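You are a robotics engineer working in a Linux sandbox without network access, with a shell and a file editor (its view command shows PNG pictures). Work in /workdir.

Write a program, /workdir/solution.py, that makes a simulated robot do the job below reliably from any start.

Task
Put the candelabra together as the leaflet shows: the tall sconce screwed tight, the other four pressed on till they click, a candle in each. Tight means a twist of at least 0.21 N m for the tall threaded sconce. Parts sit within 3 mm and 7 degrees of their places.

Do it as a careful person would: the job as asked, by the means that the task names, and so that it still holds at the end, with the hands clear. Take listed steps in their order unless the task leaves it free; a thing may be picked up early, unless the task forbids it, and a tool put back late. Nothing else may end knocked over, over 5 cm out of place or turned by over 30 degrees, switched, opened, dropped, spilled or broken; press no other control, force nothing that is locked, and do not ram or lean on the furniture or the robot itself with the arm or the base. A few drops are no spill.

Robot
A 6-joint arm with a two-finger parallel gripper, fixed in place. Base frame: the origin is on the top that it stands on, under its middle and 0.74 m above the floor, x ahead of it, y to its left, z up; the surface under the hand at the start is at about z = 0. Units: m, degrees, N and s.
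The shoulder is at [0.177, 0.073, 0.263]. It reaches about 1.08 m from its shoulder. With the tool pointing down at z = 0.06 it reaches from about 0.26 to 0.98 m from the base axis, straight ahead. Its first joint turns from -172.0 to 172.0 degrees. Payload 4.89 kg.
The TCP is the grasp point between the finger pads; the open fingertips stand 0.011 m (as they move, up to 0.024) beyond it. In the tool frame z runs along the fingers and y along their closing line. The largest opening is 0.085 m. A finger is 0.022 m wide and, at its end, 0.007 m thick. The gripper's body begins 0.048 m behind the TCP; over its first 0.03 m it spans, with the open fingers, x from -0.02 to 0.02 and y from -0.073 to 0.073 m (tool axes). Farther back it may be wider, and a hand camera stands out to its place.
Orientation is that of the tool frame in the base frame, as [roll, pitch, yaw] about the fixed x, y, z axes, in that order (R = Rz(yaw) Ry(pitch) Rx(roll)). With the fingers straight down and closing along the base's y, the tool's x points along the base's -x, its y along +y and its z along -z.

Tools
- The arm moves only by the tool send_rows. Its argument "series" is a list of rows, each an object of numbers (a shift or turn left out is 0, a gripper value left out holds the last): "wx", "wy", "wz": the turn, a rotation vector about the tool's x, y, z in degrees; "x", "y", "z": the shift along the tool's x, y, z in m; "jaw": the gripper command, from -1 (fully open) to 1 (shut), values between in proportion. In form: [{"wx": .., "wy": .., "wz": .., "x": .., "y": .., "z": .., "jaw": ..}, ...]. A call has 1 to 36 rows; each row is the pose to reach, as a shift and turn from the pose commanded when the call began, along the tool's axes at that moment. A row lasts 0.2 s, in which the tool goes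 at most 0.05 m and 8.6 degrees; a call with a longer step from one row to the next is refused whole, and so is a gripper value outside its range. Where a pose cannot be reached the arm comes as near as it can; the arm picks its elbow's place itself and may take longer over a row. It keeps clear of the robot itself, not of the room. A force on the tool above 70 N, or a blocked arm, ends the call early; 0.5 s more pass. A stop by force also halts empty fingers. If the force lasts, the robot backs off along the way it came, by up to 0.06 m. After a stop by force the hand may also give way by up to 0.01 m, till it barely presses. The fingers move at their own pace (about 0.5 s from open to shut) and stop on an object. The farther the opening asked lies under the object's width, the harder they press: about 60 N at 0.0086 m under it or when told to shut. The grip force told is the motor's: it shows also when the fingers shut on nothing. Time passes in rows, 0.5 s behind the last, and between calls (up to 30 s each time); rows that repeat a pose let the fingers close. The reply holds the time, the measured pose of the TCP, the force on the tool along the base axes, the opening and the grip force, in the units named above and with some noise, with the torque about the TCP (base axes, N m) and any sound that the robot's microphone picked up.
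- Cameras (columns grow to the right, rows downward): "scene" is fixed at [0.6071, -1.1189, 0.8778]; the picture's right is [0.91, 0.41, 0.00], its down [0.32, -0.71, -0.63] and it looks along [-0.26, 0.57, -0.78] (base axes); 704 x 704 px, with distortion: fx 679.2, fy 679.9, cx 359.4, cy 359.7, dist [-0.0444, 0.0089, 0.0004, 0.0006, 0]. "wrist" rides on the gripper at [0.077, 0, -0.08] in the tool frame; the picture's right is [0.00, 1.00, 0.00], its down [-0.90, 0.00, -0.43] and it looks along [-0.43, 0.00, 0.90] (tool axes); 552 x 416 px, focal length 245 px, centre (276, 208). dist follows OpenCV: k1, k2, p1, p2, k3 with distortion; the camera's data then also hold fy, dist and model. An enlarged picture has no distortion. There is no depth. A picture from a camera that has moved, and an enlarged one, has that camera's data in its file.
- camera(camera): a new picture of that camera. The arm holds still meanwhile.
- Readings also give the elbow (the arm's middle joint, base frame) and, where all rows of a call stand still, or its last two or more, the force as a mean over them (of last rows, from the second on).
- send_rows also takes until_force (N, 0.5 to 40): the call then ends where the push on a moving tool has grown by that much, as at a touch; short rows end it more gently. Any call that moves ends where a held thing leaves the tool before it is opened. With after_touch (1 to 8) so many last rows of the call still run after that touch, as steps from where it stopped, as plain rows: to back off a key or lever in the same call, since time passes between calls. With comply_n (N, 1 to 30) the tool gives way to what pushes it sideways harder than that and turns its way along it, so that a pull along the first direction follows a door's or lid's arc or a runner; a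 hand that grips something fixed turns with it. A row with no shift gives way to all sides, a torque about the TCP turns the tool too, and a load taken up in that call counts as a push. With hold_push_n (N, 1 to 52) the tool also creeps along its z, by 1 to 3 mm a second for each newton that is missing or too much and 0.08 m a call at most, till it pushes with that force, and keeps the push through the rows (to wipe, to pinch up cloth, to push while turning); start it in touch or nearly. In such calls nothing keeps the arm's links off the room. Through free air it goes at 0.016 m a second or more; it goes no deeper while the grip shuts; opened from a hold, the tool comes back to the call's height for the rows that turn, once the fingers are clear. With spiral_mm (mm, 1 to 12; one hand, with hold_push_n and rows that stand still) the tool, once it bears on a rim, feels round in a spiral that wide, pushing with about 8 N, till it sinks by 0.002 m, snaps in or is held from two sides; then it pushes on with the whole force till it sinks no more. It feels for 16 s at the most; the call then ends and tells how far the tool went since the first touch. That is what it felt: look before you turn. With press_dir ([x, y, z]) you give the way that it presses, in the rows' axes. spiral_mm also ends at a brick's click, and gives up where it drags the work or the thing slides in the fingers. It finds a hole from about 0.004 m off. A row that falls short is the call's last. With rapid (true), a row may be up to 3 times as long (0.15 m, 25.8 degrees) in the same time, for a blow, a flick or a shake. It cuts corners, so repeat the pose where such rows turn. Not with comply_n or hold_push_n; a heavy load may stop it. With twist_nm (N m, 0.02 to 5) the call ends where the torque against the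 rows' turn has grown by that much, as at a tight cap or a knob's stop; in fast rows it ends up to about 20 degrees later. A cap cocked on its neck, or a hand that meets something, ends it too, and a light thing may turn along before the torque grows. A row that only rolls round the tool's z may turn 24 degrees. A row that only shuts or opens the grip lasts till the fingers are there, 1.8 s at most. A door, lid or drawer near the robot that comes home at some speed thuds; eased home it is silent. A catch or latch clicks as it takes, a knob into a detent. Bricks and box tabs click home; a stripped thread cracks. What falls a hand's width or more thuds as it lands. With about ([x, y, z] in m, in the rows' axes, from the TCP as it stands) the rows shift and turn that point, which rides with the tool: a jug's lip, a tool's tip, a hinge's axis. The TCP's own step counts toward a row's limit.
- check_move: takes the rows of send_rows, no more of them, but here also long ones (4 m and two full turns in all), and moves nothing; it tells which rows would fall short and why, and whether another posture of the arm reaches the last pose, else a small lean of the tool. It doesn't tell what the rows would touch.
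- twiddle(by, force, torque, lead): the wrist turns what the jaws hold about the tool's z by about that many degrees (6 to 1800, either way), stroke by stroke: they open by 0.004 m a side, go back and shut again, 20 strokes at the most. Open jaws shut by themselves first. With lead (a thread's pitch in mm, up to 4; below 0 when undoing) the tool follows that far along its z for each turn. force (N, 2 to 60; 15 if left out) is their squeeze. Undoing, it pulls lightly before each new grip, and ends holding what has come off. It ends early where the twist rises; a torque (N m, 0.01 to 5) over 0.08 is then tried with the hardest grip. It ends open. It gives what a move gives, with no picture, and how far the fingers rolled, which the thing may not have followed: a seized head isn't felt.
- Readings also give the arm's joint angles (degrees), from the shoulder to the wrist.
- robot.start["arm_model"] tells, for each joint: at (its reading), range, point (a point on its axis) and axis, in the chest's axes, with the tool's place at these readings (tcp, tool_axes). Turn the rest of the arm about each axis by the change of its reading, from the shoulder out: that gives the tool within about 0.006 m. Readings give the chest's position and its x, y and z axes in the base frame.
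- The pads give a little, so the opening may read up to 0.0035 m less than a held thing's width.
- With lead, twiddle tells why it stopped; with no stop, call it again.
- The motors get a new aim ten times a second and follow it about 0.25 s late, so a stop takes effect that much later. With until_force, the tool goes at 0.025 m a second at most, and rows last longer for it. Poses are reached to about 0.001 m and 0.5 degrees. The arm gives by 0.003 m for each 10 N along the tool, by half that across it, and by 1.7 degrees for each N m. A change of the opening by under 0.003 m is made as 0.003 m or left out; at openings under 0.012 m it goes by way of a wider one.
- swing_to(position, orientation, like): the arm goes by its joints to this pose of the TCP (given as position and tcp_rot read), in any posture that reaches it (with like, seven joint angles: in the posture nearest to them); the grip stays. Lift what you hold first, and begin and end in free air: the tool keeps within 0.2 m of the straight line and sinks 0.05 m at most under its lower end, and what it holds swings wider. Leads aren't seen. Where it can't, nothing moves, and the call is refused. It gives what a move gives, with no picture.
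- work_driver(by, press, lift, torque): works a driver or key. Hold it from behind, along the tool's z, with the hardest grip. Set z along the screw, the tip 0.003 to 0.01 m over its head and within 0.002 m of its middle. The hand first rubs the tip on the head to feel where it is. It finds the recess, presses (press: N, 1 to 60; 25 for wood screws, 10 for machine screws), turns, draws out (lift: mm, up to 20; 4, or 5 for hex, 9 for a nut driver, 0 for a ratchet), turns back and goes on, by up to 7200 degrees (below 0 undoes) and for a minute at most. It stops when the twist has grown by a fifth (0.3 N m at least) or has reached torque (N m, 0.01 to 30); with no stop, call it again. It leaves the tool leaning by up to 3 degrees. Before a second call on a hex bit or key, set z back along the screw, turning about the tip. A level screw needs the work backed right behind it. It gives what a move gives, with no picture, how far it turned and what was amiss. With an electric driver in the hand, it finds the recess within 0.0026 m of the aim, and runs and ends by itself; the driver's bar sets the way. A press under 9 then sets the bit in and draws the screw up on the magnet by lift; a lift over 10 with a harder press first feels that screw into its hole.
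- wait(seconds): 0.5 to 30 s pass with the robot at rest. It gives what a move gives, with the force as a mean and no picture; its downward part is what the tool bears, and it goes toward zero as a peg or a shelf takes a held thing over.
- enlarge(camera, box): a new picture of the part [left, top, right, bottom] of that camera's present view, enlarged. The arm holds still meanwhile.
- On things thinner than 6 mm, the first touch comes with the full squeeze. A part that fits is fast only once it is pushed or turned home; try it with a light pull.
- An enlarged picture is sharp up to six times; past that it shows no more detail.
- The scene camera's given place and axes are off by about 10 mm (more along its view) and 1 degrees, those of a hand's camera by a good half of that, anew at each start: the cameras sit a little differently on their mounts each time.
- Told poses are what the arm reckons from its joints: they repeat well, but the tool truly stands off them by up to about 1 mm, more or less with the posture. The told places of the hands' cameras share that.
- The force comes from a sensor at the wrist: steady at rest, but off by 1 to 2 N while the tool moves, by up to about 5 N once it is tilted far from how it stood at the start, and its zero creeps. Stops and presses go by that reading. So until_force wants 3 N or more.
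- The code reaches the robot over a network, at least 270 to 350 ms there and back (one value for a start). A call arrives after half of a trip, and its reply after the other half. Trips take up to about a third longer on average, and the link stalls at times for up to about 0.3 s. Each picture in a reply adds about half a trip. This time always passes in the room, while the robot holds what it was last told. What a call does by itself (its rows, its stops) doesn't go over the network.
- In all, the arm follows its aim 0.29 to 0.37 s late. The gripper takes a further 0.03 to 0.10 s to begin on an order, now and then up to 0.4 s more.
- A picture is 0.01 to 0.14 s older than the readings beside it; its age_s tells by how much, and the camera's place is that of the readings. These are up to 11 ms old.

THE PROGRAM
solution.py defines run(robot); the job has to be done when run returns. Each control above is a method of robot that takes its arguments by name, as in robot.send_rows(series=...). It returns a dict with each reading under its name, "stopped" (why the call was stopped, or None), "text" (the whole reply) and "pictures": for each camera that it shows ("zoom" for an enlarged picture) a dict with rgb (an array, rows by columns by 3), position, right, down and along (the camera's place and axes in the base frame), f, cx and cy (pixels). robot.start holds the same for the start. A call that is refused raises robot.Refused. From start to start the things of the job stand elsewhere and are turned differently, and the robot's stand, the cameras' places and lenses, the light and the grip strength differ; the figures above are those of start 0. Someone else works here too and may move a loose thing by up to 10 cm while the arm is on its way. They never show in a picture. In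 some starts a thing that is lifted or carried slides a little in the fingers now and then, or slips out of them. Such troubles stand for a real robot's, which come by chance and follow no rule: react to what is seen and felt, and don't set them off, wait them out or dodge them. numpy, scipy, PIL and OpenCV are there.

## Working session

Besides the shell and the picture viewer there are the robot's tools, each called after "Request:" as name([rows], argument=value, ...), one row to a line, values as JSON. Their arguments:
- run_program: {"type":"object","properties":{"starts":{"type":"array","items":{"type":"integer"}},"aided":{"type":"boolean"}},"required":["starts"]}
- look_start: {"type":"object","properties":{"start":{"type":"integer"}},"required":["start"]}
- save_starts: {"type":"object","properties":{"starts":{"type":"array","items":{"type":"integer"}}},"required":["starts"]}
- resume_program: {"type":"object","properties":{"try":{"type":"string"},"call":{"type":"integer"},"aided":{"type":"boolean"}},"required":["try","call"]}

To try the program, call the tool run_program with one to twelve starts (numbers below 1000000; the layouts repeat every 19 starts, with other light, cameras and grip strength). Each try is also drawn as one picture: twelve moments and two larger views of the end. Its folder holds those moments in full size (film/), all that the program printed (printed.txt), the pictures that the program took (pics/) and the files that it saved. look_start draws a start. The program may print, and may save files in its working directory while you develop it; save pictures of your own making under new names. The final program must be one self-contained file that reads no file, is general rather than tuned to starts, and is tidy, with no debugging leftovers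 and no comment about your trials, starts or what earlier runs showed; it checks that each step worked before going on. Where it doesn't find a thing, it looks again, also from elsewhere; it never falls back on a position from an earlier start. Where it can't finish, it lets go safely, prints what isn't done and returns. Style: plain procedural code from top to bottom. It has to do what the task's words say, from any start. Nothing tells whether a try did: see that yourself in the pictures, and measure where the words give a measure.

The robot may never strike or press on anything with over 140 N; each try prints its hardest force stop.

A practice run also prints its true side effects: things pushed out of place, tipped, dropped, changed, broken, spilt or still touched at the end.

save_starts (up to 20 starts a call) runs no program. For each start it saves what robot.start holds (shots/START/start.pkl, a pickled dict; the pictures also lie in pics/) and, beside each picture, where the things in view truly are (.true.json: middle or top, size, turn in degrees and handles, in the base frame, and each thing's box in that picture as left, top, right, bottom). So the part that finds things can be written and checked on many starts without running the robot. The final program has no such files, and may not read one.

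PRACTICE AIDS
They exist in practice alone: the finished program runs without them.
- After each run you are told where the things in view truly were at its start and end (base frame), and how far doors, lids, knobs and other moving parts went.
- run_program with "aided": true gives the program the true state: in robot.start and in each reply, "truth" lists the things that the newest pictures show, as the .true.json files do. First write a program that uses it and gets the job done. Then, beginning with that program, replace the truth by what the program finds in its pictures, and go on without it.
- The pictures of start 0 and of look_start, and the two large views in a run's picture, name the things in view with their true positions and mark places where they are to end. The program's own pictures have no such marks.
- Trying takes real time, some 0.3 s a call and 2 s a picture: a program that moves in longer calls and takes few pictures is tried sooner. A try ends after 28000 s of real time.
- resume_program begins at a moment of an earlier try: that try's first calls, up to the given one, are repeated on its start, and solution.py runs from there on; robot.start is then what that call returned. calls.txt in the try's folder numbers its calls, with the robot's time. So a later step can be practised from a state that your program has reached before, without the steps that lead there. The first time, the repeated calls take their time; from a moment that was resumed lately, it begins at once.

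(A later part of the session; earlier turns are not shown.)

```bash
cd /workdir && cat src/f_survey.py src/g_plan.py
```

```text
def refresh(job, view):
    """Bring the model up to date with a view: drop the loose parts that are gone and add the new ones."""
    masks = colour_masks(job, view)
    shapes = {thing: silhouette(job, view, thing) for thing in [view.hand, *job.things] if thing.kind is not BOARD}
    layers = np.sum(list(shapes.values()), 0)
    for part in loose_parts(job):
        shown = (shapes[part] > 0) & (layers == 1)
        in_view = in_picture(view, project(view, view.told @ job.mount, middle_of(part)), 15)[0]
        if in_view and shown.sum() > 0.5 * shapes[part].sum() and (
                masks['bare'][shown].mean() > max(0.5, 2 * masks[part.kind.colour][shown].mean())):
            job.things.remove(part)
    return [glimpse for colour in ('iron', 'wax', 'brass', 'oak')
            for glimpse in discover(job, view, masks, [kind for kind in PARTS if kind.colour == colour])]


def study(job, views):
    """Bring the model up to date with views, and with a further one of each thing that they only glimpse."""
    for glimpse in [glimpse for view in views if view for glimpse in refresh(job, view)]:
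        if all(norm(middle_of(thing) - glimpse) > thing.kind.mesh.radius for thing in job.things if thing.kind in PARTS):
            view = look_at(job, glimpse, 0.2, 0.5)
            if view:
                refresh(job, view)


def look_around(job, aim):
    study(job, [look_at(job, aim, 0.2, 0.5)])


def close_views(job, target, radius, tilt_choices, distance=None):
    views = []
    for tilts in tilt_choices:
        view = look_at(job, target, radius, distance, views, tilts)
        views += [view] if view else []
    return views


def locate(job, part, least_match=0.45):
    """Measure a loose part from close by, and tell whether it is there; it may prove to be of another kind."""
    kind, target = part.kind, middle_of(part)
    views = close_views(job, target, kind.mesh.radius + 0.012, [ANY_TILT] * 2)
    if not views:
        return False
    view, others = views[-1], obstacles(job, part)
    found = identify(job, views, colour_masks(job, view), [other for other in PARTS if other.colour == kind.colour],
                     target, covered(job, view, kind.colour, part), others)
    fits = [fit(job, part, views, (4, 3, 6, 8), (3, 1.5, 0.8, 0.5), others)] + [found] * bool(found)
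    for guess in list(fits) if max(found.match for found in fits) < 0.75 else ():
        middle, level = middle_of(guess), levelled(guess.T)[:3, 1]
        ray = (view.told[:3, 3] - middle) / norm(view.told[:3, 3] - middle)
        for nearer, tipped in zip(*grid([-0.006, 0.004, 0.014], np.radians([-15, 0, 15]))):
            nudged = pose(middle + nearer * ray, tipped * level) @ pose(-middle) @ guess.T
            fits.append(fit(job, Record(kind=guess.kind, T=nudged), views, (6, 6, 10, 10), (3, 1.5, 0.8, 0.5), others))
    best = max(fits, key=lambda found: found.match)
    note(job, 'locate', best, views, len(fits))  # dev
    if best.match < least_match or best.sight < 0.4:
        return False
    part.kind, part.T, part.match = best.kind, best.T, best.match
    level_bar = not part.kind.mesh.round and abs(part.T[2, 0]) < 0.02
    if tilt_of(part.T) < (8 if level_bar else 2.5):
        part.T = squared(part.T @ pose(kind.mesh.middle), pose(), 1) @ pose(-kind.mesh.middle)
    corners = apply(part.T, part.kind.mesh.corners)
    gap = (corners[:, 2] - top_under(job, corners)).min()
    if abs(gap) < 4 * MM:
        part.T = shift(z=-gap) @ part.T
        part.T = fit(job, part, views, (2, 0.01, 0.01, 2), (1.5, 0.8, 0.5), others).T
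    for double in loose_parts(job):
        if double is not part and distance_to([part], middle_of(double)[None])[0] < 1 * MM:
            job.things.remove(double)
    note(job, 'rested', Record(kind=part.kind, T=part.T, match=0, sight=0), views[:1], round(gap / MM, 1))  # dev
    return True


def tile_aims(job, along=(-0.33, 0, 0.33), across=(0.03, -0.24)):
    """Points on and beside the board, row by row, from which all of it is seen."""
    rows = [[(x, y, 0) for x in along[::(-1) ** k]] for k, y in enumerate(across)]
    return list(apply(things_of(job, BOARD)[0].T, np.concatenate(rows)))


def find_part(job, kind):
    """A loose part of this kind, freshly measured; where none is known, look about and then farther out."""
    aims, checked = tile_aims(job) + tile_aims(job, (-0.55, -0.18, 0.18, 0.55), (-0.42, -0.1, 0.2)), []
    for _ in range(40):
        while job.lost_at:
            look_around(job, job.lost_at.pop())
        options = [part for part in loose_parts(job) if part.kind.colour == kind.colour and part not in checked]
        if options:
            tries = {part: sum(norm(middle_of(part) - spot) < 0.03 for spot in job.tried_at) for part in options}
            centre = (job.foot.T if job.foot else tool_pose(job))[:3, 3]
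            part = min(options, key=lambda part: (part.kind is not kind, tries[part], norm(middle_of(part) - centre)))
            checked.append(part)
            job.tried_at.append(middle_of(part))
            if not (measure_foot(job, part) if part.kind is FOOT else locate(job, part, max(0.55 - 0.06 * tries[part], 0.42))):
                forget(job, part)
            elif part.kind is kind:
                return part
        elif aims:
            look_around(job, aims.pop(0))
    raise RuntimeError(f'no {kind.name} was found')


def measure_foot(job, foot):
    """Measure the foot from all round and, while it is bare, with it the way the camera sits on the hand."""
    arms = [thing for thing in job.things if thing.parent is foot and not thing.kind.mesh.round]
    views = close_views(job, apply(foot.T, 0.04 * UP)[0], 0.095, [(0,)] * 4 + [(-25, 25)] * (0 if arms else 4), 0.25)
    for scales in ((5, 3, 2, 1.2, 0.7), (0.7, 0.5, 0.3)):
        found = fit(job, foot, views, (10, 10, 5, 0.01), scales, mount_doubt=1e-9 if arms else 0.005)
        if len(views) < 3 or found.match < 0.4:
            return False
        job.mount, foot.match = found.mount, found.match
        set_pose(job, foot, found.T)
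        square = arms[0] if arms else Record(kind=POST, T=foot.T)
        best = max((fit(job, Record(kind=square.kind, T=square.T @ turn('z', heading)), views, (0.3, 0.3, 0.1, 8),
                        (2, 1, 0.5, 0.3), []) for heading in np.arange(-45, 45, 7.5)), key=lambda seen: seen.match)
        set_pose(job, foot, foot.T @ turn('z', np.degrees(rotvec_of(inverse(square.T) @ best.T)[2])))
    if tilt_of(foot.T) < 1.5:
        set_pose(job, foot, squared(foot.T @ shift(z=0.06), pose(), 1) @ shift(z=-0.06))
    note(job, 'foot', Record(kind=FOOT, T=foot.T, match=found.match, sight=best.match), views, job.mount[:3, 3] / MM)  # dev
    return True


def follow_foot(job):
    """Measure the foot again, after finding it anew if it has been moved."""
    foot = job.foot
    for _ in range(3):
        view = look_at(job, middle_of(foot), 0.2, 0.5)
        found = view and identify(job, [view], colour_masks(job, view), [FOOT], middle_of(foot),
                                  silhouette(job, view, view.hand), [])
        if found:
            set_pose(job, foot, pose(middle_of(found) - middle_of(foot)) @ foot.T)
        if measure_foot(job, foot):
            return
    raise RuntimeError('the foot is not where it was')


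# ---------------------------------------------------------------- the first look round

CELL, CHART_REACH = 0.01, 1.2
CHART = np.dstack([*np.meshgrid(*[np.arange(-CHART_REACH, CHART_REACH, CELL)] * 2), np.zeros((240, 240))])


def board_aims(job):
    """Where to look for the board: where the scene camera shows the most felt, then all round."""
    scene = job.robot.start['pictures']['scene']
    felt = colour_masks(job, Record(smooth=cv2.GaussianBlur(scene['rgb'].astype(np.float32), (0, 0), 2)))['felt']
    count, _, stats, middles = cv2.connectedComponentsWithStats(np.uint8(felt))
    aims = list(apply(turn('z', np.array([0, -50, 50, -100, 100])), np.array([0.55, 0, 0]))[:, 0])
    if count > 1:
        x, y = (middles[1 + stats[1:, cv2.CC_STAT_AREA].argmax()] - [scene['cx'], scene['cy']]) / scene['f']
        ahead = scene['position'] + x * scene['right'] + y * scene['down'] + scene['along']
        aims.insert(0, cast(scene['position'], ahead, 0))
    return aims


def mask_at(job, view, mask, points):
    """A mask's values where the points appear, and whether they are in the picture and clear of the hand."""
    pixels = project(view, view.told @ job.mount, points)
    x, y = np.moveaxis(np.clip(np.rint(pixels), 0, np.array(mask.shape[::-1]) - 1).astype(int), -1, 0)
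    return mask[y, x], in_picture(view, pixels) & (silhouette(job, view, view.hand)[y, x] == 0)


def leaflet_pose(job, board, views):
    """The place behind the board at which the leaflet's panel best covers the paper in the views."""
    x, y, heading = grid(np.arange(-0.25, 0.251, 0.01), np.arange(0.1, 0.301, 0.01), np.arange(-15, 16, 3))
    poses = board.T @ shift(x, y) @ turn('z', heading) @ turn('x', -LEAFLET.lean)
    across, up = grid([-1.05, -0.95, -0.5, 0, 0.5, 0.95, 1.05], [-0.04, 0.04, 0.3, 0.5, 0.7, 0.96, 1.04])
    points = apply(poses, np.c_[across, 0 * up, up] * LEAFLET.mesh.corners.max(0))
    inside, score = (np.abs(across) < 1) & (np.abs(up - 0.5) < 0.5), 0
    for view in views:
        paper = cv2.morphologyEx(np.uint8(colour_masks(job, view)['paper']), cv2.MORPH_CLOSE, np.ones((9, 9)))
        paper, seen = mask_at(job, view, cv2.blur(np.float32(paper), (5, 5)), points)
        score += (seen * (paper - 0.3)) @ np.where(inside, 1, -1)
    return fit(job, Record(kind=LEAFLET, T=poses[score.argmax()]), views, (10, 0.5, 0.2, 2), (8, 4, 2, 1), []).T


def chart_table(job, board, views):
    """For each cell of the chart, how far it is to where the table is not seen to go on."""
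    votes = 0
    for view in views:
        masks = colour_masks(job, view)
        parts = cv2.dilate(np.max([silhouette(job, view, thing) for thing in [board, *loose_parts(job)]], 0), np.ones((7, 7)))
        top, seen = mask_at(job, view, masks['bare'] | masks['oak'] | (parts > 0), CHART)
        votes += seen * np.where(top, 1.0, -0.5)
    table = cv2.morphologyEx(np.uint8(votes > 0), cv2.MORPH_CLOSE, np.ones((5, 5)))
    return CELL * cv2.distanceTransform(table & (beyond_felt(board, CHART) < 0.26), cv2.DIST_L2, 5)


def beyond_felt(board, points):
    """How far points lie outside the felt's outline; negative inside."""
    return (np.abs((points - board.T[:3, 3]) @ board.T[:3, :2]) - BOARD.solids[0][3:5]).max(-1)


def survey(job):
    """Find the board, the leaflet and the parts from above, and chart the table."""
    job.things, start = [Record(kind=STAND, T=pose(), parent=None)], tool_pose(job)
    follow(job, straight_leg(start, drawn_in(shift(z=max(0.42 - start[2, 3], 0)) @ start)))
    for aim in board_aims(job):
        overview = look_at(job, aim, 0.6, 0.75)
        if overview:
            discover(job, overview, colour_masks(job, overview), [BOARD])
        if things_of(job, BOARD):
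            break
    else:
        raise RuntimeError('the felt board was not found')
    board = things_of(job, BOARD)[0]
    felt = colour_masks(job, overview)['felt'] & (silhouette(job, overview, board) > 0)
    job.balance = FELT / np.median(overview.smooth[felt], 0)
    leaflet = add_thing(job, LEAFLET, leaflet_pose(job, board, [overview]))
    tiles = [view for view in (look_at(job, aim, 0.2, 0.5) for aim in tile_aims(job)) if view]
    found = fit(job, board, [overview, *tiles], (30, 0.3, 0.05, 3), (15, 10, 6, 3, 2, 1), mount_doubt=0.008)
    board.T, job.mount = found.T, found.mount
    leaflet.T = leaflet_pose(job, board, [overview, *tiles])
    for hole in BOARD.holes:
        add_thing(job, CANDLE, board.T @ pose(hole))
    study(job, tiles)
    job.table_room = chart_table(job, board, [overview, *tiles])
    note(job, 'survey', found, [overview, *tiles], [(t.kind.name, (middle_of(t) / MM).round().tolist(), round(tilt_of(t.T))) for t in job.things])  # dev


# ---------------------------------------------------------------- choosing grips and places

PLAY = 8 * MM
APPROACH = 0.075
HOVER = 0.06
MOST_TILT = 62


@cache
def grips_for(kind, hold):
    """Tool poses in a part's frame that grip it by this hold, with a cost for each."""
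    width, low, high = MM * np.array(hold[:3])
    offsets = MM * np.array([0, -7, 7, -14, 14] if kind.mesh.round else [0, -25, 25, -50, 50, -75, 75])
    offset, lean, depth = grid(offsets, np.arange(-180, 180, 7.5), (1, 0.6, 0.2))
    aside, along = (offset, 0) if kind.mesh.round else (0, offset)
    pad = turn('y', 180 + lean) @ shift(aside, 0, depth * ((high - low) / 2 - 1.5 * MM))
    T = shift(along, 0, (low + high) / 2) @ turn('x', hold[3]) @ pad @ shift(z=-fingertip(width))
    way_in = shift(z=1) @ T[:, None] @ shift(z=-np.linspace(0, 0.03, 4))
    gap = distance_to([Record(kind=kind, T=shift(z=1))], apply(way_in, hand_points(width + PLAY)[0])).min((1, 2))
    sound = (gap > 0.5 * MM) & (np.abs(aside * np.cos(np.radians(lean))) < 7.5 * MM) & ((np.abs(aside) < 8 * MM) | (hold[3] == 0))
    cost = np.abs(along) / 0.025 + np.abs(aside) / 0.005 + np.abs(lean) / 90 + 1.5 * (1 - depth)
    return Record(T=T[sound], width=width, central=offset[sound] == 0, cost=cost[sound])


def room_for_hand(things, poses, width, rise, margin):
    """Which tool poses leave room for the hand: there, straight above and on the way out along the fingers."""
    good = np.ones(len(poses), bool)
    moves = [(0, 0), *[(0, back) for back in (APPROACH, 0.05, 0.03, 0.012)], *[(up, 0) for up in np.linspace(rise, 0.012, 4)]]
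    for up, back in moves:
        at = shift(z=up) @ poses[good] @ shift(z=-back)
        good[good] = in_reach(joints_for(at)) & (clearance(things, at, width) > (margin if up or back else 0.8 * MM))
    return good


def make_places(poses, cost=0.0, rise=0.03, final=False, onward=None):
    """Poses for a part, with the room it needs above them and the tool poses that must be able to take it on."""
    return Record(poses=poses, cost=cost, rise=rise, final=final, onward=onward)


def best_place(job, part, places, grip, width):
    """The best of the places for a part held by this grip, or None."""
    poses, others = places.poses @ grip, obstacles(job, part)
    q = joints_for(poses)
    cost = places.cost + effort(job, q, 0.2)
    if places.final:
        entry = places.poses[0, :3, 3] + part.kind.depth * MM * UP
        cost += blocked_sight(job, shift(z=places.rise) @ poses, entry, 0.02) + (part.kind is TALL_SCONCE) * q[:, 5]
    usable = np.flatnonzero(in_reach(q) & (tilt_of(poses) > 180 - MOST_TILT))
    order = usable[np.argsort(cost[usable])][:96]
    for margin in (5 * MM, 1 * MM):
        for batch in np.array_split(order, len(order) // 12 + 1):
            for k in batch[room_for_hand(others, poses[batch], width + PLAY, places.rise, margin)]:
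                if places.onward is None or room_for_hand(others, places.onward[k], width + PLAY, 0.03, -0.01).any():
                    return places.poses[k]
    return None


def plan_grip(job, part, places):
    """The best way to take a part so that the hand can also leave it at one of the places, or None."""
    kind, others = part.kind, obstacles(job, part)
    frames = (levelled(part.T) if kind.symmetry < 90 else part.T) @ turn('z', np.arange(0, 360, kind.symmetry))
    if not len(places.poses):
        return None
    for hold in kind.holds[:1] if places.final else kind.holds:
        grips, leads_on = grips_for(kind, hold), {}
        spins, ids = grid(range(len(frames)), range(len(grips.T)))
        poses = frames[spins] @ grips.T[ids]
        q, tilt = joints_for(poses), 180 - tilt_of(poses)
        end_tilt = 180 - tilt_of(places.poses[[0, -1], None] @ grips.T).max(0)[ids]
        cost = grips.cost[ids] + (tilt / 40) ** 2 + (end_tilt / 40) ** 2 + 4 * np.abs(poses[:, 2, 1]) + effort(job, q, 0.2)
        usable = in_reach(q) & (np.maximum(tilt, end_tilt) < MOST_TILT)
        if places.final:
            usable &= grips.central[ids] & (end_tilt < (48 if kind is CANDLE else 5))
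        order = np.flatnonzero(usable)[np.argsort(cost[usable])]
        for play, margin in ((PLAY, 5 * MM), (PLAY, 1 * MM), (PLAY / 2, 1 * MM)):
            for batch in np.array_split(order, len(order) // 24 + 1):
                for k in batch[room_for_hand(others, poses[batch], grips.width + play, 0.03, margin)]:
                    if ids[k] not in leads_on:
                        leads_on[ids[k]] = best_place(job, part, places, grips.T[ids[k]], grips.width) is not None
                    if leads_on[ids[k]]:
                        return Record(frame=frames[spins[k]], grip=grips.T[ids[k]], width=grips.width, play=play,
                                      shallow=hold[3] % 90 != 0)
    return None


def look_up(chart, points):
    cells = np.clip(np.rint((points + CHART_REACH) / CELL).astype(int), 0, len(chart) - 1)
    return chart[cells[..., 1], cells[..., 0]]


def chart_gaps(things):
    """For each cell of the chart, how far it is to the nearest of the things, seen from above."""
    outlines = [(apply(thing.T, solid_points(solid, 0.03))[:, :2] + CHART_REACH) / CELL
                for thing in things for solid in thing.kind.solids[thing.kind is BOARD:]]
    return CELL * cv2.distanceTransform(1 - paint(CHART.shape[:2], outlines), cv2.DIST_L2, 5)


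def table_spots(job, room):
    """Poses spread over the table and the felt, this far from the table's edge at least."""
    spots = CHART[::2, ::2][job.table_room[::2, ::2] > room]
    return pose(spots + top_under(job, spots)[:, None] * UP)


def lies_flat(job, points):
    """Whether sets of points are wholly over the felt or wholly beside it."""
    beyond = beyond_felt(things_of(job, BOARD)[0], points)
    return (beyond.max(-1) < -3 * MM) | (beyond.min(-1) > 4 * MM)


def awkwardness(points):
    """A cost for points too near to the arm or too far from it for easy work."""
    return 10 * np.maximum(np.abs(norm((points - SHOULDER)[..., :2]) - 0.6) - 0.12, 0)


def rest_places(job, part, tilt):
    """Free flat places where a part can be set down at this tilt, clear of where the candelabra will be."""
    kind = part.kind
    poses = (table_spots(job, 0.1)[::2, None] @ rest_poses(kind, tilt, np.arange(0, 360, 15))).reshape(-1, 4, 4)
    corners = kind.mesh.corners
    points = apply(poses, corners[::len(corners) // 16 | 1] if kind.mesh.round else load_points(kind)[::7])
    gap = look_up(chart_gaps(obstacles(job, part)), points).min(1)
    if job.foot:
        gap = np.minimum(gap, norm((points - job.foot.T[:3, 3])[..., :2]).min(1) - 0.135)
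    spot = poses[:, :3, 3]
    cost = 50 * np.maximum(0.1 - gap, 0) + awkwardness(spot) + norm(spot - middle_of(part)) + 0.2 * (top_under(job, spot) == 0)
    usable = lies_flat(job, points) & (gap > 0.03) & (look_up(job.table_room, points).min(1) > 0.05)
    if not tilt:
        return make_places(poses[usable], cost[usable])
    onward = poses[:, None] @ pose(kind.mesh.middle) @ turn('y', 225 - tilt) @ shift(z=-0.03) @ turn('z', np.array([0, 180]))
    usable = np.tile(np.flatnonzero(usable & in_reach(joints_for(onward), 3).any(1)), 2)
    either_way = turn('z', np.repeat([0, 180], len(usable) // 2))
    return make_places(poses[usable] @ either_way, cost[usable], onward=onward[usable])


def seat_pose(seat):
    return seat.on.part.T @ seat.offset


def seat_places(seat):
    poses = seat_pose(seat) @ turn('z', np.arange(0, 360, seat.kind.symmetry))
    return make_places(poses, rise=seat.kind.depth * MM + HOVER, final=True)


def foot_place(job):
    """Where the foot should stand, its x along the long arm, and whether that is where it stands now.

    It has to stand flat to take the pressing, with every sconce in reach and the other things clear of
    the arms.
    """
    foot, gaps = job.foot, chart_gaps(obstacles(job, job.foot))
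    poses = np.concatenate([foot.T @ turn('z', np.array([0, 90])),
                            (table_spots(job, 0.16)[:, None] @ turn('z', np.arange(0, 180, 15))).reshape(-1, 4, 4)])
    stays, spot = np.arange(len(poses)) < 2, poses[:, :3, 3]
    sconces = apply(poses, MM * np.array([(0, 0, 0), (LONG_ARM.pin, 0, 0), (-LONG_ARM.pin, 0, 0),
                                          (0, SHORT_ARM.pin, 0), (0, -SHORT_ARM.pin, 0)]))
    gap = (look_up(gaps, sconces) - [0.075, 0.023, 0.023, 0.023, 0.023]).min(1)
    way = look_up(gaps, np.linspace(foot.T[:3, 3], spot, 12)).min(0)
    cost = (60 * np.maximum(0.09 - gap, 0) + awkwardness(sconces).max(1) + 4 * norm(spot - foot.T[:3, 3])
            + 4 * (way < min(0.085, look_up(gaps, foot.T[:3, 3]) - 0.005)) + (spot[:, 2] > foot.T[2, 3] + 6 * MM) - 3 * stays)
    rim = spot[:, None] + apply(turn('z', np.arange(0, 360, 15)), np.array([0.075, 0, 0]))[:, 0]
    usable = np.flatnonzero(lies_flat(job, rim) & (tilt_of(poses) < 1.5) & (gap > 0.025))
    upright = turn('z', np.arange(0, 360, 60)) @ turn('y', 180)
    for k in usable[np.argsort(cost[usable])][:200]:
        if all(room_for_hand(obstacles(job, foot), pose(sconce + 0.11 * UP) @ upright, 0.04, 0.2, 0.01).any()
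               for sconce in sconces[k]):
            return poses[k], stays[k]
    raise RuntimeError('there is no room for the candelabra')
```

```bash
cd /workdir && cat src/h_steps.py src/z_dev.py
```

```text
# ---------------------------------------------------------------- handling parts

def second_look(job, thing, doubt, scales=(1.5, 0.8, 0.5, 0.3), target=None, radius=None):
    """Fit a thing to a new picture taken from where the hand is."""
    view = photograph(job, middle_of(thing) if target is None else target, radius or thing.kind.mesh.radius + 0.012)
    seen = fit(job, thing, [view], doubt, scales)
    note(job, 'second', seen, [view], ((middle_of(seen) - middle_of(thing)) / MM).round(1))  # dev
    return seen


def grip_part(job, part, plan):
    """Close the fingers on a part, after a last look to see that it is still there.

    A rolled grip on a flat part is shallow on one side, so there the fingers go down until they touch.
    """
    name, part.T = part.kind.name, plan.frame
    set_fingers(job, plan.width + plan.play)
    go_to(job, part.T @ plan.grip @ shift(z=-APPROACH))
    seen = second_look(job, part, (1, 0.1, 0.3, 0.5))
    if seen.match < 0.65 * part.match or norm(middle_of(seen) - middle_of(part)) > 4 * MM:
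        raise RuntimeError(f'the {name} is not where it was')
    goal = seen.T @ plan.grip
    settle_at(job, goal @ shift(z=-APPROACH))
    if feel_to(job, goal, 6) and norm((tool_pose(job) - goal)[:3, 3]) > 2 * MM:
        raise RuntimeError(f'the fingers met something on the way to the {name}')
    settle_at(job, goal)
    if plan.shallow:
        feel_to(job, shift(z=-4 * MM) @ goal, 3)
    set_fingers(job, 0)
    if not -3.5 * MM < job.reading['width'] - plan.width < 2 * MM:
        raise RuntimeError(f'the fingers did not close on the {name} as they should')
    job.held, job.held_width = part, plan.width
    job.grasp = pose((inverse(tool_pose(job)) @ goal)[:3, 3] * [1, 0, 1]) @ inverse(plan.grip)


def lift(job):
    """Raise the held part by feel, as far as there is room."""
    goals = shift(z=np.array([0.075, 0.05, 0.03, 0.012])) @ tool_pose(job)
    gap = clearance(obstacles(job), goals, job.held_width, held_points(job))
    if feel_to(job, goals[np.argmax(np.minimum(gap, 2 * MM))], 9):
        raise RuntimeError(f'the {job.held.kind.name} does not come free')


def let_go(job):
    """Open the fingers a little and draw them back."""
    width = job.held_width if job.held else job.reading['width']
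    job.held = None
    set_fingers(job, width + PLAY)
    feel_to(job, drawn_in(tool_pose(job) @ shift(z=-APPROACH)), 10)


def measure_grasp(job):
    """See how the held part sits in the fingers, in which it may have slid."""
    part = job.held
    view = photograph(job, middle_of(part), part.kind.mesh.radius + 0.015)
    held = fit(job, part, [view], (0.4, 1.5, 0.4, 0.4), (1, 0.5, 0.3))
    slid = fit(job, part, [view], (4, 6, 8, 2), (5, 3, 1.5, 0.8, 0.5, 0.3))
    seen = slid if slid.match > held.match + 0.15 else held
    note(job, 'grasp', seen, [view], '%.2f %.2f %s' % (held.match, slid.match, (middle_of(seen) - middle_of(part)) / MM))  # dev
    part.T, job.grasp = seen.T, inverse(tool_pose(job)) @ seen.T


def set_down(job):
    """Stand the held part on a free flat spot, as nearly upright as the hand can; the fingers may touch first."""
    part, grip = job.held, inverse(job.grasp)
    for above, tilt in zip(*grid((0.003, 0.015), part.kind.rests)):
        places = rest_places(job, part, tilt)
        places.poses = shift(z=above) @ places.poses
        place = best_place(job, part, places, grip, job.held_width)
        if place is not None:
            goal = shift(z=-above) @ place @ grip
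            go_to(job, shift(z=above + 0.03) @ goal)
            if not feel_to(job, shift(z=-0.012) @ goal, 4):
                raise RuntimeError(f'there is nothing under the {part.kind.name}')
            if (tool_pose(job) - goal)[2, 3] > 0.02:
                raise RuntimeError(f'something is in the way of the {part.kind.name}')
            part.T = pose((tool_pose(job) - goal)[:3, 3] * [1, 1, 0]) @ goal @ job.grasp
            return let_go(job)
    raise RuntimeError(f'there is no place to put the {part.kind.name} down')


def move_to_better_rest(job, part):
    """Move a part that cannot be gripped for fitting to a free spot, turning it towards upright.

    Where it cannot be gripped at all, the nearest of the parts that hem it in is moved instead.
    """
    away = {other: norm((middle_of(other) - middle_of(part))[:2]) for other in loose_parts(job)}
    for other in sorted(away, key=away.get):
        if other is part or away[other] < 0.15 and locate(job, other):
            for tilt in other.kind.rests:
                plan = plan_grip(job, other, rest_places(job, other, tilt))
                if plan:
                    grip_part(job, other, plan)
                    lift(job)
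                    return set_down(job)
    raise RuntimeError(f'the {part.kind.name} cannot be gripped where it lies')


def move_foot(job, place):
    """Carry the foot just clear of the table, so that it only slides if the grip is too weak for it."""
    foot = job.foot
    places = make_places(place @ turn('z', np.arange(0, 360, 90)))
    plan = plan_grip(job, foot, places)
    if not plan:
        raise RuntimeError('the foot cannot be gripped where it stands')
    grip_part(job, foot, plan)
    start, goal = tool_pose(job), best_place(job, foot, places, plan.grip, plan.width) @ plan.grip
    height = max(start[2, 3], goal[2, 3]) + 0.022
    first, last = (shift(z=height - T[2, 3]) @ T for T in (start, goal))
    feel_to(job, first, 40)
    if leg_is_clear(obstacles(job), straight_leg(first, last), plan.width, held_points(job), True):
        feel_to(job, last, 30)
    else:
        travel(job, last)
    feel_to(job, shift(z=goal[2, 3] - 0.012 - tool_pose(job)[2, 3]) @ tool_pose(job), 12)
    let_go(job)


# ---------------------------------------------------------------- the steps of the leaflet

SIDESTEPS = [(1, 1), (-1, -1), (1, -1), (-1, 1), (2, 0), (-2, 0), (0, 2), (0, -2), (0, 0)]


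def stand_foot(job):
    """See to it that the foot stands flat with room round it."""
    job.foot = job.foot or find_part(job, FOOT)
    for _ in range(4):
        place, stays = foot_place(job)
        note(job, 'place', Record(kind=FOOT, T=place, match=0, sight=0), [], stays)  # dev
        if stays:
            job.foot.T = place
            return job.foot
        move_foot(job, place)
        if not measure_foot(job, job.foot):
            follow_foot(job)
    raise RuntimeError('the foot does not stand well')


def misfit(seat, part):
    """How far a part is from its seat: sideways, in height and in angle."""
    offset = inverse(seat_pose(seat)) @ part.T
    heading = 0 if part.kind.mesh.round else np.degrees(np.arcsin(min(abs(offset[1, 0]), 1)))
    return norm(offset[:2, 3]), offset[2, 3], max(tilt_of(offset), heading)


def bring_over(job, seat):
    """Carry the held part to just above its seat, and line it up there by sight."""
    part, parent, depth = job.held, seat.on.part, seat.kind.depth * MM
    place = best_place(job, part, seat_places(seat), inverse(job.grasp), job.held_width)
    if place is None:
        raise RuntimeError(f'the seat of the {part.kind.name} is out of reach')
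    offset = inverse(parent.T) @ place
    go_to(job, shift(z=depth + HOVER) @ place @ inverse(job.grasp))
    target, radius = (None, None) if parent.kind.mesh.round else (place[:3, 3], 0.045)
    seen = second_look(job, parent, (1.2, 0.3, 0.2, 0.5 if parent.kind.mesh.round else 2), (2.5, 1.5, 0.8, 0.5, 0.3), target, radius)
    if seen.match < 0.4:
        raise RuntimeError(f'the {parent.kind.name} is not where it was')
    set_pose(job, parent, seen.T)
    measure_grasp(job)
    home = parent.T @ offset @ inverse(job.grasp)
    settle_at(job, shift(z=depth + HOVER) @ home)
    if not feel_to(job, shift(z=depth + 8 * MM) @ home, 4):
        settle_at(job, shift(z=depth + 8 * MM) @ home)


def sinks_in(job, seat):
    """Lower the held part, giving way sideways, for as long as it goes; tell whether it came down to its seat."""
    part = job.held
    for _ in range(5):
        if not feel_to(job, shift(z=-misfit(seat, part)[1] - 6 * MM) @ tool_pose(job), 4):
            raise RuntimeError(f'the {part.kind.name} has missed its seat')
        touched = misfit(seat, part)[1]
        bear_down(job, 8, hold_push_n=5, comply_n=2)
        sideways, height, _ = misfit(seat, part)
        note(job, 'lower', Record(kind=part.kind, T=part.T, match=0, sight=0), [], np.array(misfit(seat, part)) / [MM, MM, 1])  # dev
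        if height < part.kind.slack * MM or touched - height < 2 * MM:
            break
    return height < part.kind.slack * MM and sideways < 8 * MM


def lower_onto(job, seat):
    """Put the held part on its seat; where it catches, lift it and try a little to one side."""
    part = job.held
    above = shift(z=(part.kind.depth + 4) * MM - misfit(seat, part)[1]) @ job.aim
    for x, y in SIDESTEPS:
        if sinks_in(job, seat):
            return
        feel_to(job, shift(z=(above - job.aim)[2, 3]) @ job.aim, 12)
        settle_at(job, shift(x * MM, y * MM) @ above)
    raise RuntimeError(f'the {part.kind.name} does not go onto its seat')


def press_on(job):
    """Press the held sconce ever harder until it clicks; if no click is heard, try it with a light pull."""
    for force in (16, 24, 30, 36, 42, 48, 52):
        bear_down(job, 12, hold_push_n=force, comply_n=3)
        if job.clicked:
            break
    bear_down(job, 12, hold_push_n=1, comply_n=2)
    if not job.clicked and not feel_to(job, shift(z=5 * MM) @ job.aim, 3):
        raise RuntimeError('the drip sconce does not click on')


def screw_on(job, seat, grip):
    """Run the sconce down from the start of its thread, turning it from right above, and tighten it."""
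    part, job.held = job.held, None
    set_fingers(job, job.held_width + PLAY)
    settle_at(job, squared(part.T, seat_pose(seat), UP) @ grip)
    for _ in range(9):
        if take_reading(job, job.robot.twiddle(by=360, force=30, torque=0.42, lead=1.25))['stopped']:
            break
    set_fingers(job, 0)
    part.T = tool_pose(job) @ inverse(grip)
    if not any(send(job, job.aim @ turn('z', np.arange(0.5, 15, 0.5)), twist_nm=0.4)['stopped'] for _ in range(2)):
        raise RuntimeError('the tall sconce does not come tight')


def sits_in(seat, part):
    sideways, height, angle = misfit(seat, part)
    return part.kind is seat.kind and sideways < 3.5 * MM and abs(height) < 3 * MM and angle < 6


def is_seated(job, seat, part):
    """Whether a look from the hand's place, or failing that a closer one, shows the part in its seat."""
    seen = second_look(job, part, (1.2, 1.5, 1.5, 2))
    note(job, 'seated', Record(kind=part.kind, T=seen.T, match=0, sight=0), [], np.array(misfit(seat, seen)) / [MM, MM, 1])  # dev
    if seen.match > 0.5 and sits_in(seat, seen):
        part.T = seen.T
        return True
    return locate(job, part) and sits_in(seat, part)


def fit_part(job, seat):
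    """Fetch a part for this seat, put it there and make it fast."""
    for _ in range(10):
        part = find_part(job, seat.kind)
        plan = plan_grip(job, part, seat_places(seat))
        if plan:
            break
        move_to_better_rest(job, part)
    else:
        raise RuntimeError(f'the {seat.kind.name} cannot be gripped for fitting')
    sideways, height, angle = misfit(seat, part)
    grip_part(job, part, plan)
    job.clicked = False
    if sideways > 3 * MM or height > seat.kind.slack * MM or angle > 6:
        lift(job)
        bring_over(job, seat)
    lower_onto(job, seat)
    if part.kind is DRIP_SCONCE:
        press_on(job)
    if part.kind is TALL_SCONCE:
        screw_on(job, seat, plan.grip)
    let_go(job)
    part.T = squared(part.T, seat_pose(seat), [1, 1, 0])
    if not is_seated(job, seat, part):
        raise RuntimeError(f'the {seat.kind.name} does not sit right')
    part.T, part.parent = squared(part.T, seat_pose(seat), [1, 1, 0]), seat.on.part
    if part.kind is TALL_SCONCE:
        measure_foot(job, job.foot)
    return part


def put_down_safely(job):
    """Get the hand empty and clear."""
    if job.held and job.held is not job.foot:
        if not feel_to(job, drawn_in(shift(z=0.075) @ tool_pose(job)), 9):
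            look_around(job, tool_pose(job)[:3, 3] * [1, 1, 0])
            measure_grasp(job)
            return set_down(job)
    let_go(job)


def persist(job, step, *details):
    """Do a step; after a mishap empty the hand, look things over and try again."""
    job.shunned = []
    for attempt in range(8):
        try:
            if attempt:
                job.shunned.append(job.goal)
                job.lost_at.append(tool_pose(job)[:3, 3] * [1, 1, 0])
                put_down_safely(job)
                if job.foot:
                    follow_foot(job)
                    if not any(thing.parent for thing in job.things):
                        stand_foot(job)
            return step(job, *details)
        except (RuntimeError, job.robot.Refused) as mishap:
            print(f'Trying again: {mishap}.')
    raise RuntimeError('too many mishaps')


def plan_seats():
    """The seats in the leaflet's order: which kind goes where on the part of which other seat."""
    def seat(kind, on, z, x=0, heading=0):
        return Record(kind=kind, on=on, offset=shift(x * MM, 0, z * MM) @ turn('z', heading), part=None)

    foot = seat(FOOT, None, 0)
    long_arm, short_arm = seat(LONG_ARM, foot, 56), seat(SHORT_ARM, foot, 98, heading=90)
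    tall = seat(TALL_SCONCE, foot, 108)
    drips = [seat(DRIP_SCONCE, arm, 10, side * arm.kind.pin) for arm in (short_arm, long_arm) for side in (1, -1)]
    candles = [seat(CANDLE, drip, 12) for drip in drips[::-1]] + [seat(CANDLE, tall, 21)]
    return [foot, long_arm, seat(BEAD, foot, 66), short_arm, tall, *drips, *candles]


def check_candles(job, seats):
    """Look at each candle once more, and mark its seat as empty if it is no longer in it."""
    for seat in seats:
        if seat.kind is CANDLE:
            look_at(job, middle_of(seat.part), 0.08)
            if not is_seated(job, seat, seat.part):
                seat.part.parent, seat.part = None, None


def run(robot):
    job = Record(robot=robot, reading=robot.start, things=[], foot=None, held=None, clicked=False,
                 mount=pose(), balance=1.0, told_gaps=[], lost_at=[], tried_at=[], dice=np.random.default_rng(0))
    job.aim = job.goal = tool_pose(job)
    seats = plan_seats()
    resume(job, seats)  # dev
    try:
        persist(job, survey)
        for _ in range(3):
            for seat in seats:
                if not seat.part:
                    seat.part = persist(job, fit_part, seat) if seat.on else persist(job, stand_foot)
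                    checkpoint(job, seats)  # dev
            persist(job, check_candles, seats)
            if all(seat.part for seat in seats):
                break
    except (RuntimeError, robot.Refused) as mishap:
        print(f'Giving up: {mishap}.')
    try:
        if job.held:
            put_down_safely(job)
        travel(job, drawn_in(shift(z=max(0.4 - tool_pose(job)[2, 3], 0)) @ tool_pose(job)))
    except (RuntimeError, robot.Refused) as mishap:
        print(f'The hand may not be clear: {mishap}.')
    missing = [seat.kind.name for seat in seats if not seat.part]
    print('Not fitted: ' + ', '.join(missing) + '.' if missing else 'The candelabra is put together.')
    finish(job, seats)  # dev


import pickle as _pickle, time as _time
np.set_printoptions(suppress=True, precision=1, linewidth=220)
DEV = Record(calls=0, last='', truth={}, notes=[], log=None, resumed=False, seen=[], drops=[])
_NAMES = {'iron candelabra foot': 'foot', 'long cross arm': 'long arm', 'short cross arm': 'short arm', 'short red candle': 'candle',
          'oak spacer bead': 'bead', 'drip sconce': 'drip sconce', 'tall threaded sconce': 'tall sconce', 'blue felt board': 'board'}
_KINDS = {k.name: k for k in (*PARTS, BOARD, LEAFLET, STAND)}


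def _log(text, show=False):
    if DEV.log is None:
        DEV.log = open('trace.txt', 'w')
    DEV.log.write(text + '\n'); DEV.log.flush()
    if show: print(text)


class _Spy:
    def __init__(self, robot):
        self._r = robot
    def __getattr__(self, name):
        value = getattr(self._r, name)
        if name in ('start', 'Refused'): return value
        def call(**kw):
            DEV.calls += 1
            r = value(**kw)
            t = r.get('truth')
            if t is not None:
                DEV.truth = t['things'] if isinstance(t, dict) else t
                DEV.seen += [u for u in DEV.truth if not any(v['name'] == u['name'] and norm(np.subtract(u['centre'], v['centre'])) < 0.01 for v in DEV.seen)]
            for k in r:
                if 'leant' in k or 'struck' in k or 'rammed' in k: _log('!! call %d %s' % (DEV.calls, k), True)
            if 'position' in r:
                o = {k: (np.round(v, 2).tolist() if k == 'press_dir' else v) for k, v in kw.items() if k != 'series'}
                rows = kw.get('series') or [{}]
                _log('%4d %6.1f %s n%d %s %s -> p%s r%s f%s t%s w%.1f g%.0f %s %s' % (
                    DEV.calls, r['time_s'], name[:4], len(rows), o or '', ('jaw%.2f' % rows[-1]['jaw']) if 'jaw' in rows[-1] else '', np.array(r['position']) / MM,
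                    np.array(r['tcp_rot']), np.array(r.get('mean force', r.get('ft_force'))), r['torque'], r['width'] / MM, r['grasp_force'],
                    r.get('heard', ''), (r['stopped'] or '')[:70]))
            return r
        return call


def trace(job, *a):
    pass


def note(job, tag, found, views, extra=''):
    c = apply(found.T, found.kind.mesh.middle)[0]
    ts = [t for t in DEV.truth if _NAMES.get(t['name']) == found.kind.name]
    err = ''
    if ts and views:
        t = min(ts, key=lambda t: norm(np.array(t['centre']) - c))
        err = ' err %s ttilt %s tyaw %s' % ((c - t['centre']) / MM, t['tilt'], t['yaw'])
    _log('# %d [%d] %.0fs %s %s at %s tilt %.1f yaw %.1f m%.2f s%.2f %s%s' % (len(DEV.notes), DEV.calls, job.reading['time_s'], tag, found.kind.name, c / MM, tilt_of(found.T),
         np.degrees(np.arctan2(found.T[1, 0], found.T[0, 0])), found.match, found.sight, extra, err))
    DEV.notes.append(dict(tag=tag, kind=found.kind.name, T=found.T, mount=job.mount, balance=job.balance, things=[(t.kind.name, t.T) for t in job.things],
                          held=job.things.index(job.held) if job.held else None, truth=DEV.truth, table=getattr(job, 'table_room', None) if tag == 'survey' else None,
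                          views=[dict(png=cv2.imencode('.png', v.rgb)[1], told=v.told, tool=v.hand.T, width=2 * (v.hand.kind.solids[0][1] - 3.7 * MM), f=v.f, centre=v.centre) for v in views]))


def checkpoint(job, seats):
    n = sum(bool(s.part) for s in seats)
    _log('## checkpoint %d after call %d, %.0f s, cpu %.0f' % (n, DEV.calls, job.reading['time_s'], _time.process_time()))
    ix = lambda t: job.things.index(t) if t in job.things else None
    _pickle.dump(dict(things=[(t.kind.name, t.T, ix(t.parent)) for t in job.things], seats=[ix(s.part) for s in seats], foot=ix(job.foot), calls=DEV.calls,
                      **{k: getattr(job, k) for k in ('mount', 'balance', 'told_gaps', 'lost_at', 'tried_at', 'table_room')}), open('check%d.pkl' % n, 'wb'))


def resume(job, seats):
    job.robot = _Spy(job.robot)
    if RESUME:
        d = _pickle.loads(RESUME)
        job.things = [Record(kind=_KINDS[k], T=np.array(T), parent=None, match=0.6) for k, T, _ in d['things']]
        for t, (_, _, p) in zip(job.things, d['things']): t.parent = None if p is None else job.things[p]
        for s, p in zip(seats, d['seats']): s.part = None if p is None else job.things[p]
        job.foot = job.things[d['foot']]; DEV.calls = d['calls']
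        for k in ('mount', 'balance', 'told_gaps', 'lost_at', 'tried_at', 'table_room'): setattr(job, k, d[k])
        globals()['survey'] = lambda job: None


def finish(job, seats):
    _pickle.dump(DEV.notes, open('notes.pkl', 'wb'))
    print('time %.0f calls %d cpu %.0f' % (job.reading['time_s'], DEV.calls, _time.process_time()), job.reading.get('hardest press of base, trunk or arm so far'))


_run = run
def run(robot):
    try:
        _run(robot)
    except Exception:
        _pickle.dump(DEV.notes, open('notes.pkl', 'wb'))
        raise

RESUME = None

OFFSET = False
_bring_over = bring_over
def bring_over(job, seat):
    _bring_over(job, seat)
    if OFFSET:
        a = job.dice.uniform(0, 2 * np.pi); r = MM * {DRIP_SCONCE: 2, CANDLE: 3}.get(seat.kind, 2.5)
        _log('## offset %.1f %.1f' % (r * np.cos(a) / MM, r * np.sin(a) / MM))
        settle_at(job, shift(r * np.cos(a), r * np.sin(a)) @ job.aim)

SURVEY_ONLY = False
_stand_foot = stand_foot
def stand_foot(job):
    if not SURVEY_ONLY: return _stand_foot(job)
    def compare(tag):
        left, out = loose_parts(job) + ([job.foot] if job.foot else []), []
        for t in DEV.seen:
            k = _NAMES.get(t['name'])
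            if k in (None, 'board'): continue
            p = min(left, key=lambda p: norm(middle_of(p) - t['centre']), default=None)
            d = norm(middle_of(p) - t['centre']) if p else 9
            if d > 0.03: out.append('MISSING %s %s' % (k, t['centre'])); continue
            left.remove(p)
            tt = abs(tilt_of(p.T) - t['tilt']); tt = min(tt, abs(180 - tt)) if k == 'bead' else tt
            if p.kind.name != k or d > (0.012 if tag == 'survey' else 0.0028) or tt > (25 if tag == 'survey' else 3.5): out.append('%s as %s d%.0f tilt %.0f/%d' % (k, p.kind.name, d / MM, tilt_of(p.T), t['tilt']))
        print(tag, out, 'EXTRA' if left else '', [(p.kind.name, (middle_of(p) / MM).round().tolist()) for p in left])
    compare('survey')
    job.foot = find_part(job, FOOT); ok = True; ms = ['foot %.2f %s' % (job.foot.match, ok)]
    todo = [p for p in loose_parts(job) if p.kind is not CANDLE] + things_of(job, CANDLE)[:1]
    for p in todo:
        if p in job.things: ms.append('%s %s' % (p.kind.name[:5], '%.2f' % p.match if locate(job, p) else 'FAIL'))
    print(ms, 'bal', job.balance.round(2).tolist(), 'grip?'); job.things = [t for t in job.things if t.kind is not CANDLE or t in todo]
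    DEV.seen = [t for t in DEV.seen if 'candle' not in t['name'] or norm(middle_of(todo[-1]) - t['centre']) < 0.03]
    compare('locate')
    finish(job, [])
    raise SystemExit_()
class SystemExit_(Exception): pass
_run2 = run
def run(robot):
    try: _run2(robot)
    except SystemExit_: pass

DROPS = []
_travel = travel
def travel(job, goal):
    if job.held and job.held.kind.name in DROPS and job.dice.uniform() < 0.7:
        legs = find_route(job, job.aim, goal, job.reading['width'], held_points(job))
        if legs:
            DROPS.remove(job.held.kind.name)
            k = int(np.argmax([leg_rows(leg, 0.04)[-1] for leg in legs]))
            for leg in legs[:k]: follow(job, leg)
            follow(job, legs[k][:max(2, int(len(legs[k]) * job.dice.uniform(0.1, 1)))])
            lost, job.held = job.held, None
            _log('## DROP %s at %s' % (lost.kind.name, middle_of(lost) / MM))
            set_fingers(job, job.held_width + 0.012); set_fingers(job, 0); job.held = lost
            take_reading(job, job.reading)
    return _travel(job, goal)

STOP_AFTER = 99
_checkpoint = checkpoint
def checkpoint(job, seats):
    _checkpoint(job, seats)
    if sum(bool(s.part) for s in seats) >= STOP_AFTER: raise RuntimeError('stop here')

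LIFT_DROPS = []
_lift = lift
def lift(job):
    if job.held.kind.name in LIFT_DROPS and job.dice.uniform() < 0.4:
        LIFT_DROPS.remove(job.held.kind.name)
        feel_to(job, shift(*job.dice.uniform(-0.001, 0.001, 2), job.dice.uniform(0.028, 0.075)) @ tool_pose(job), 9)
        lost, job.held = job.held, None
        _log('## DROP %s at %s' % (lost.kind.name, middle_of(lost) / MM))
        set_fingers(job, job.held_width + 0.012); set_fingers(job, 0); job.held = lost
        take_reading(job, job.reading)
    return _lift(job)

_resume = resume
def resume(job, seats):
    _resume(job, seats)
    if DROPS or LIFT_DROPS: job.dice = np.random.default_rng(int(job.robot.start['pictures']['wrist']['rgb'].sum()))
```

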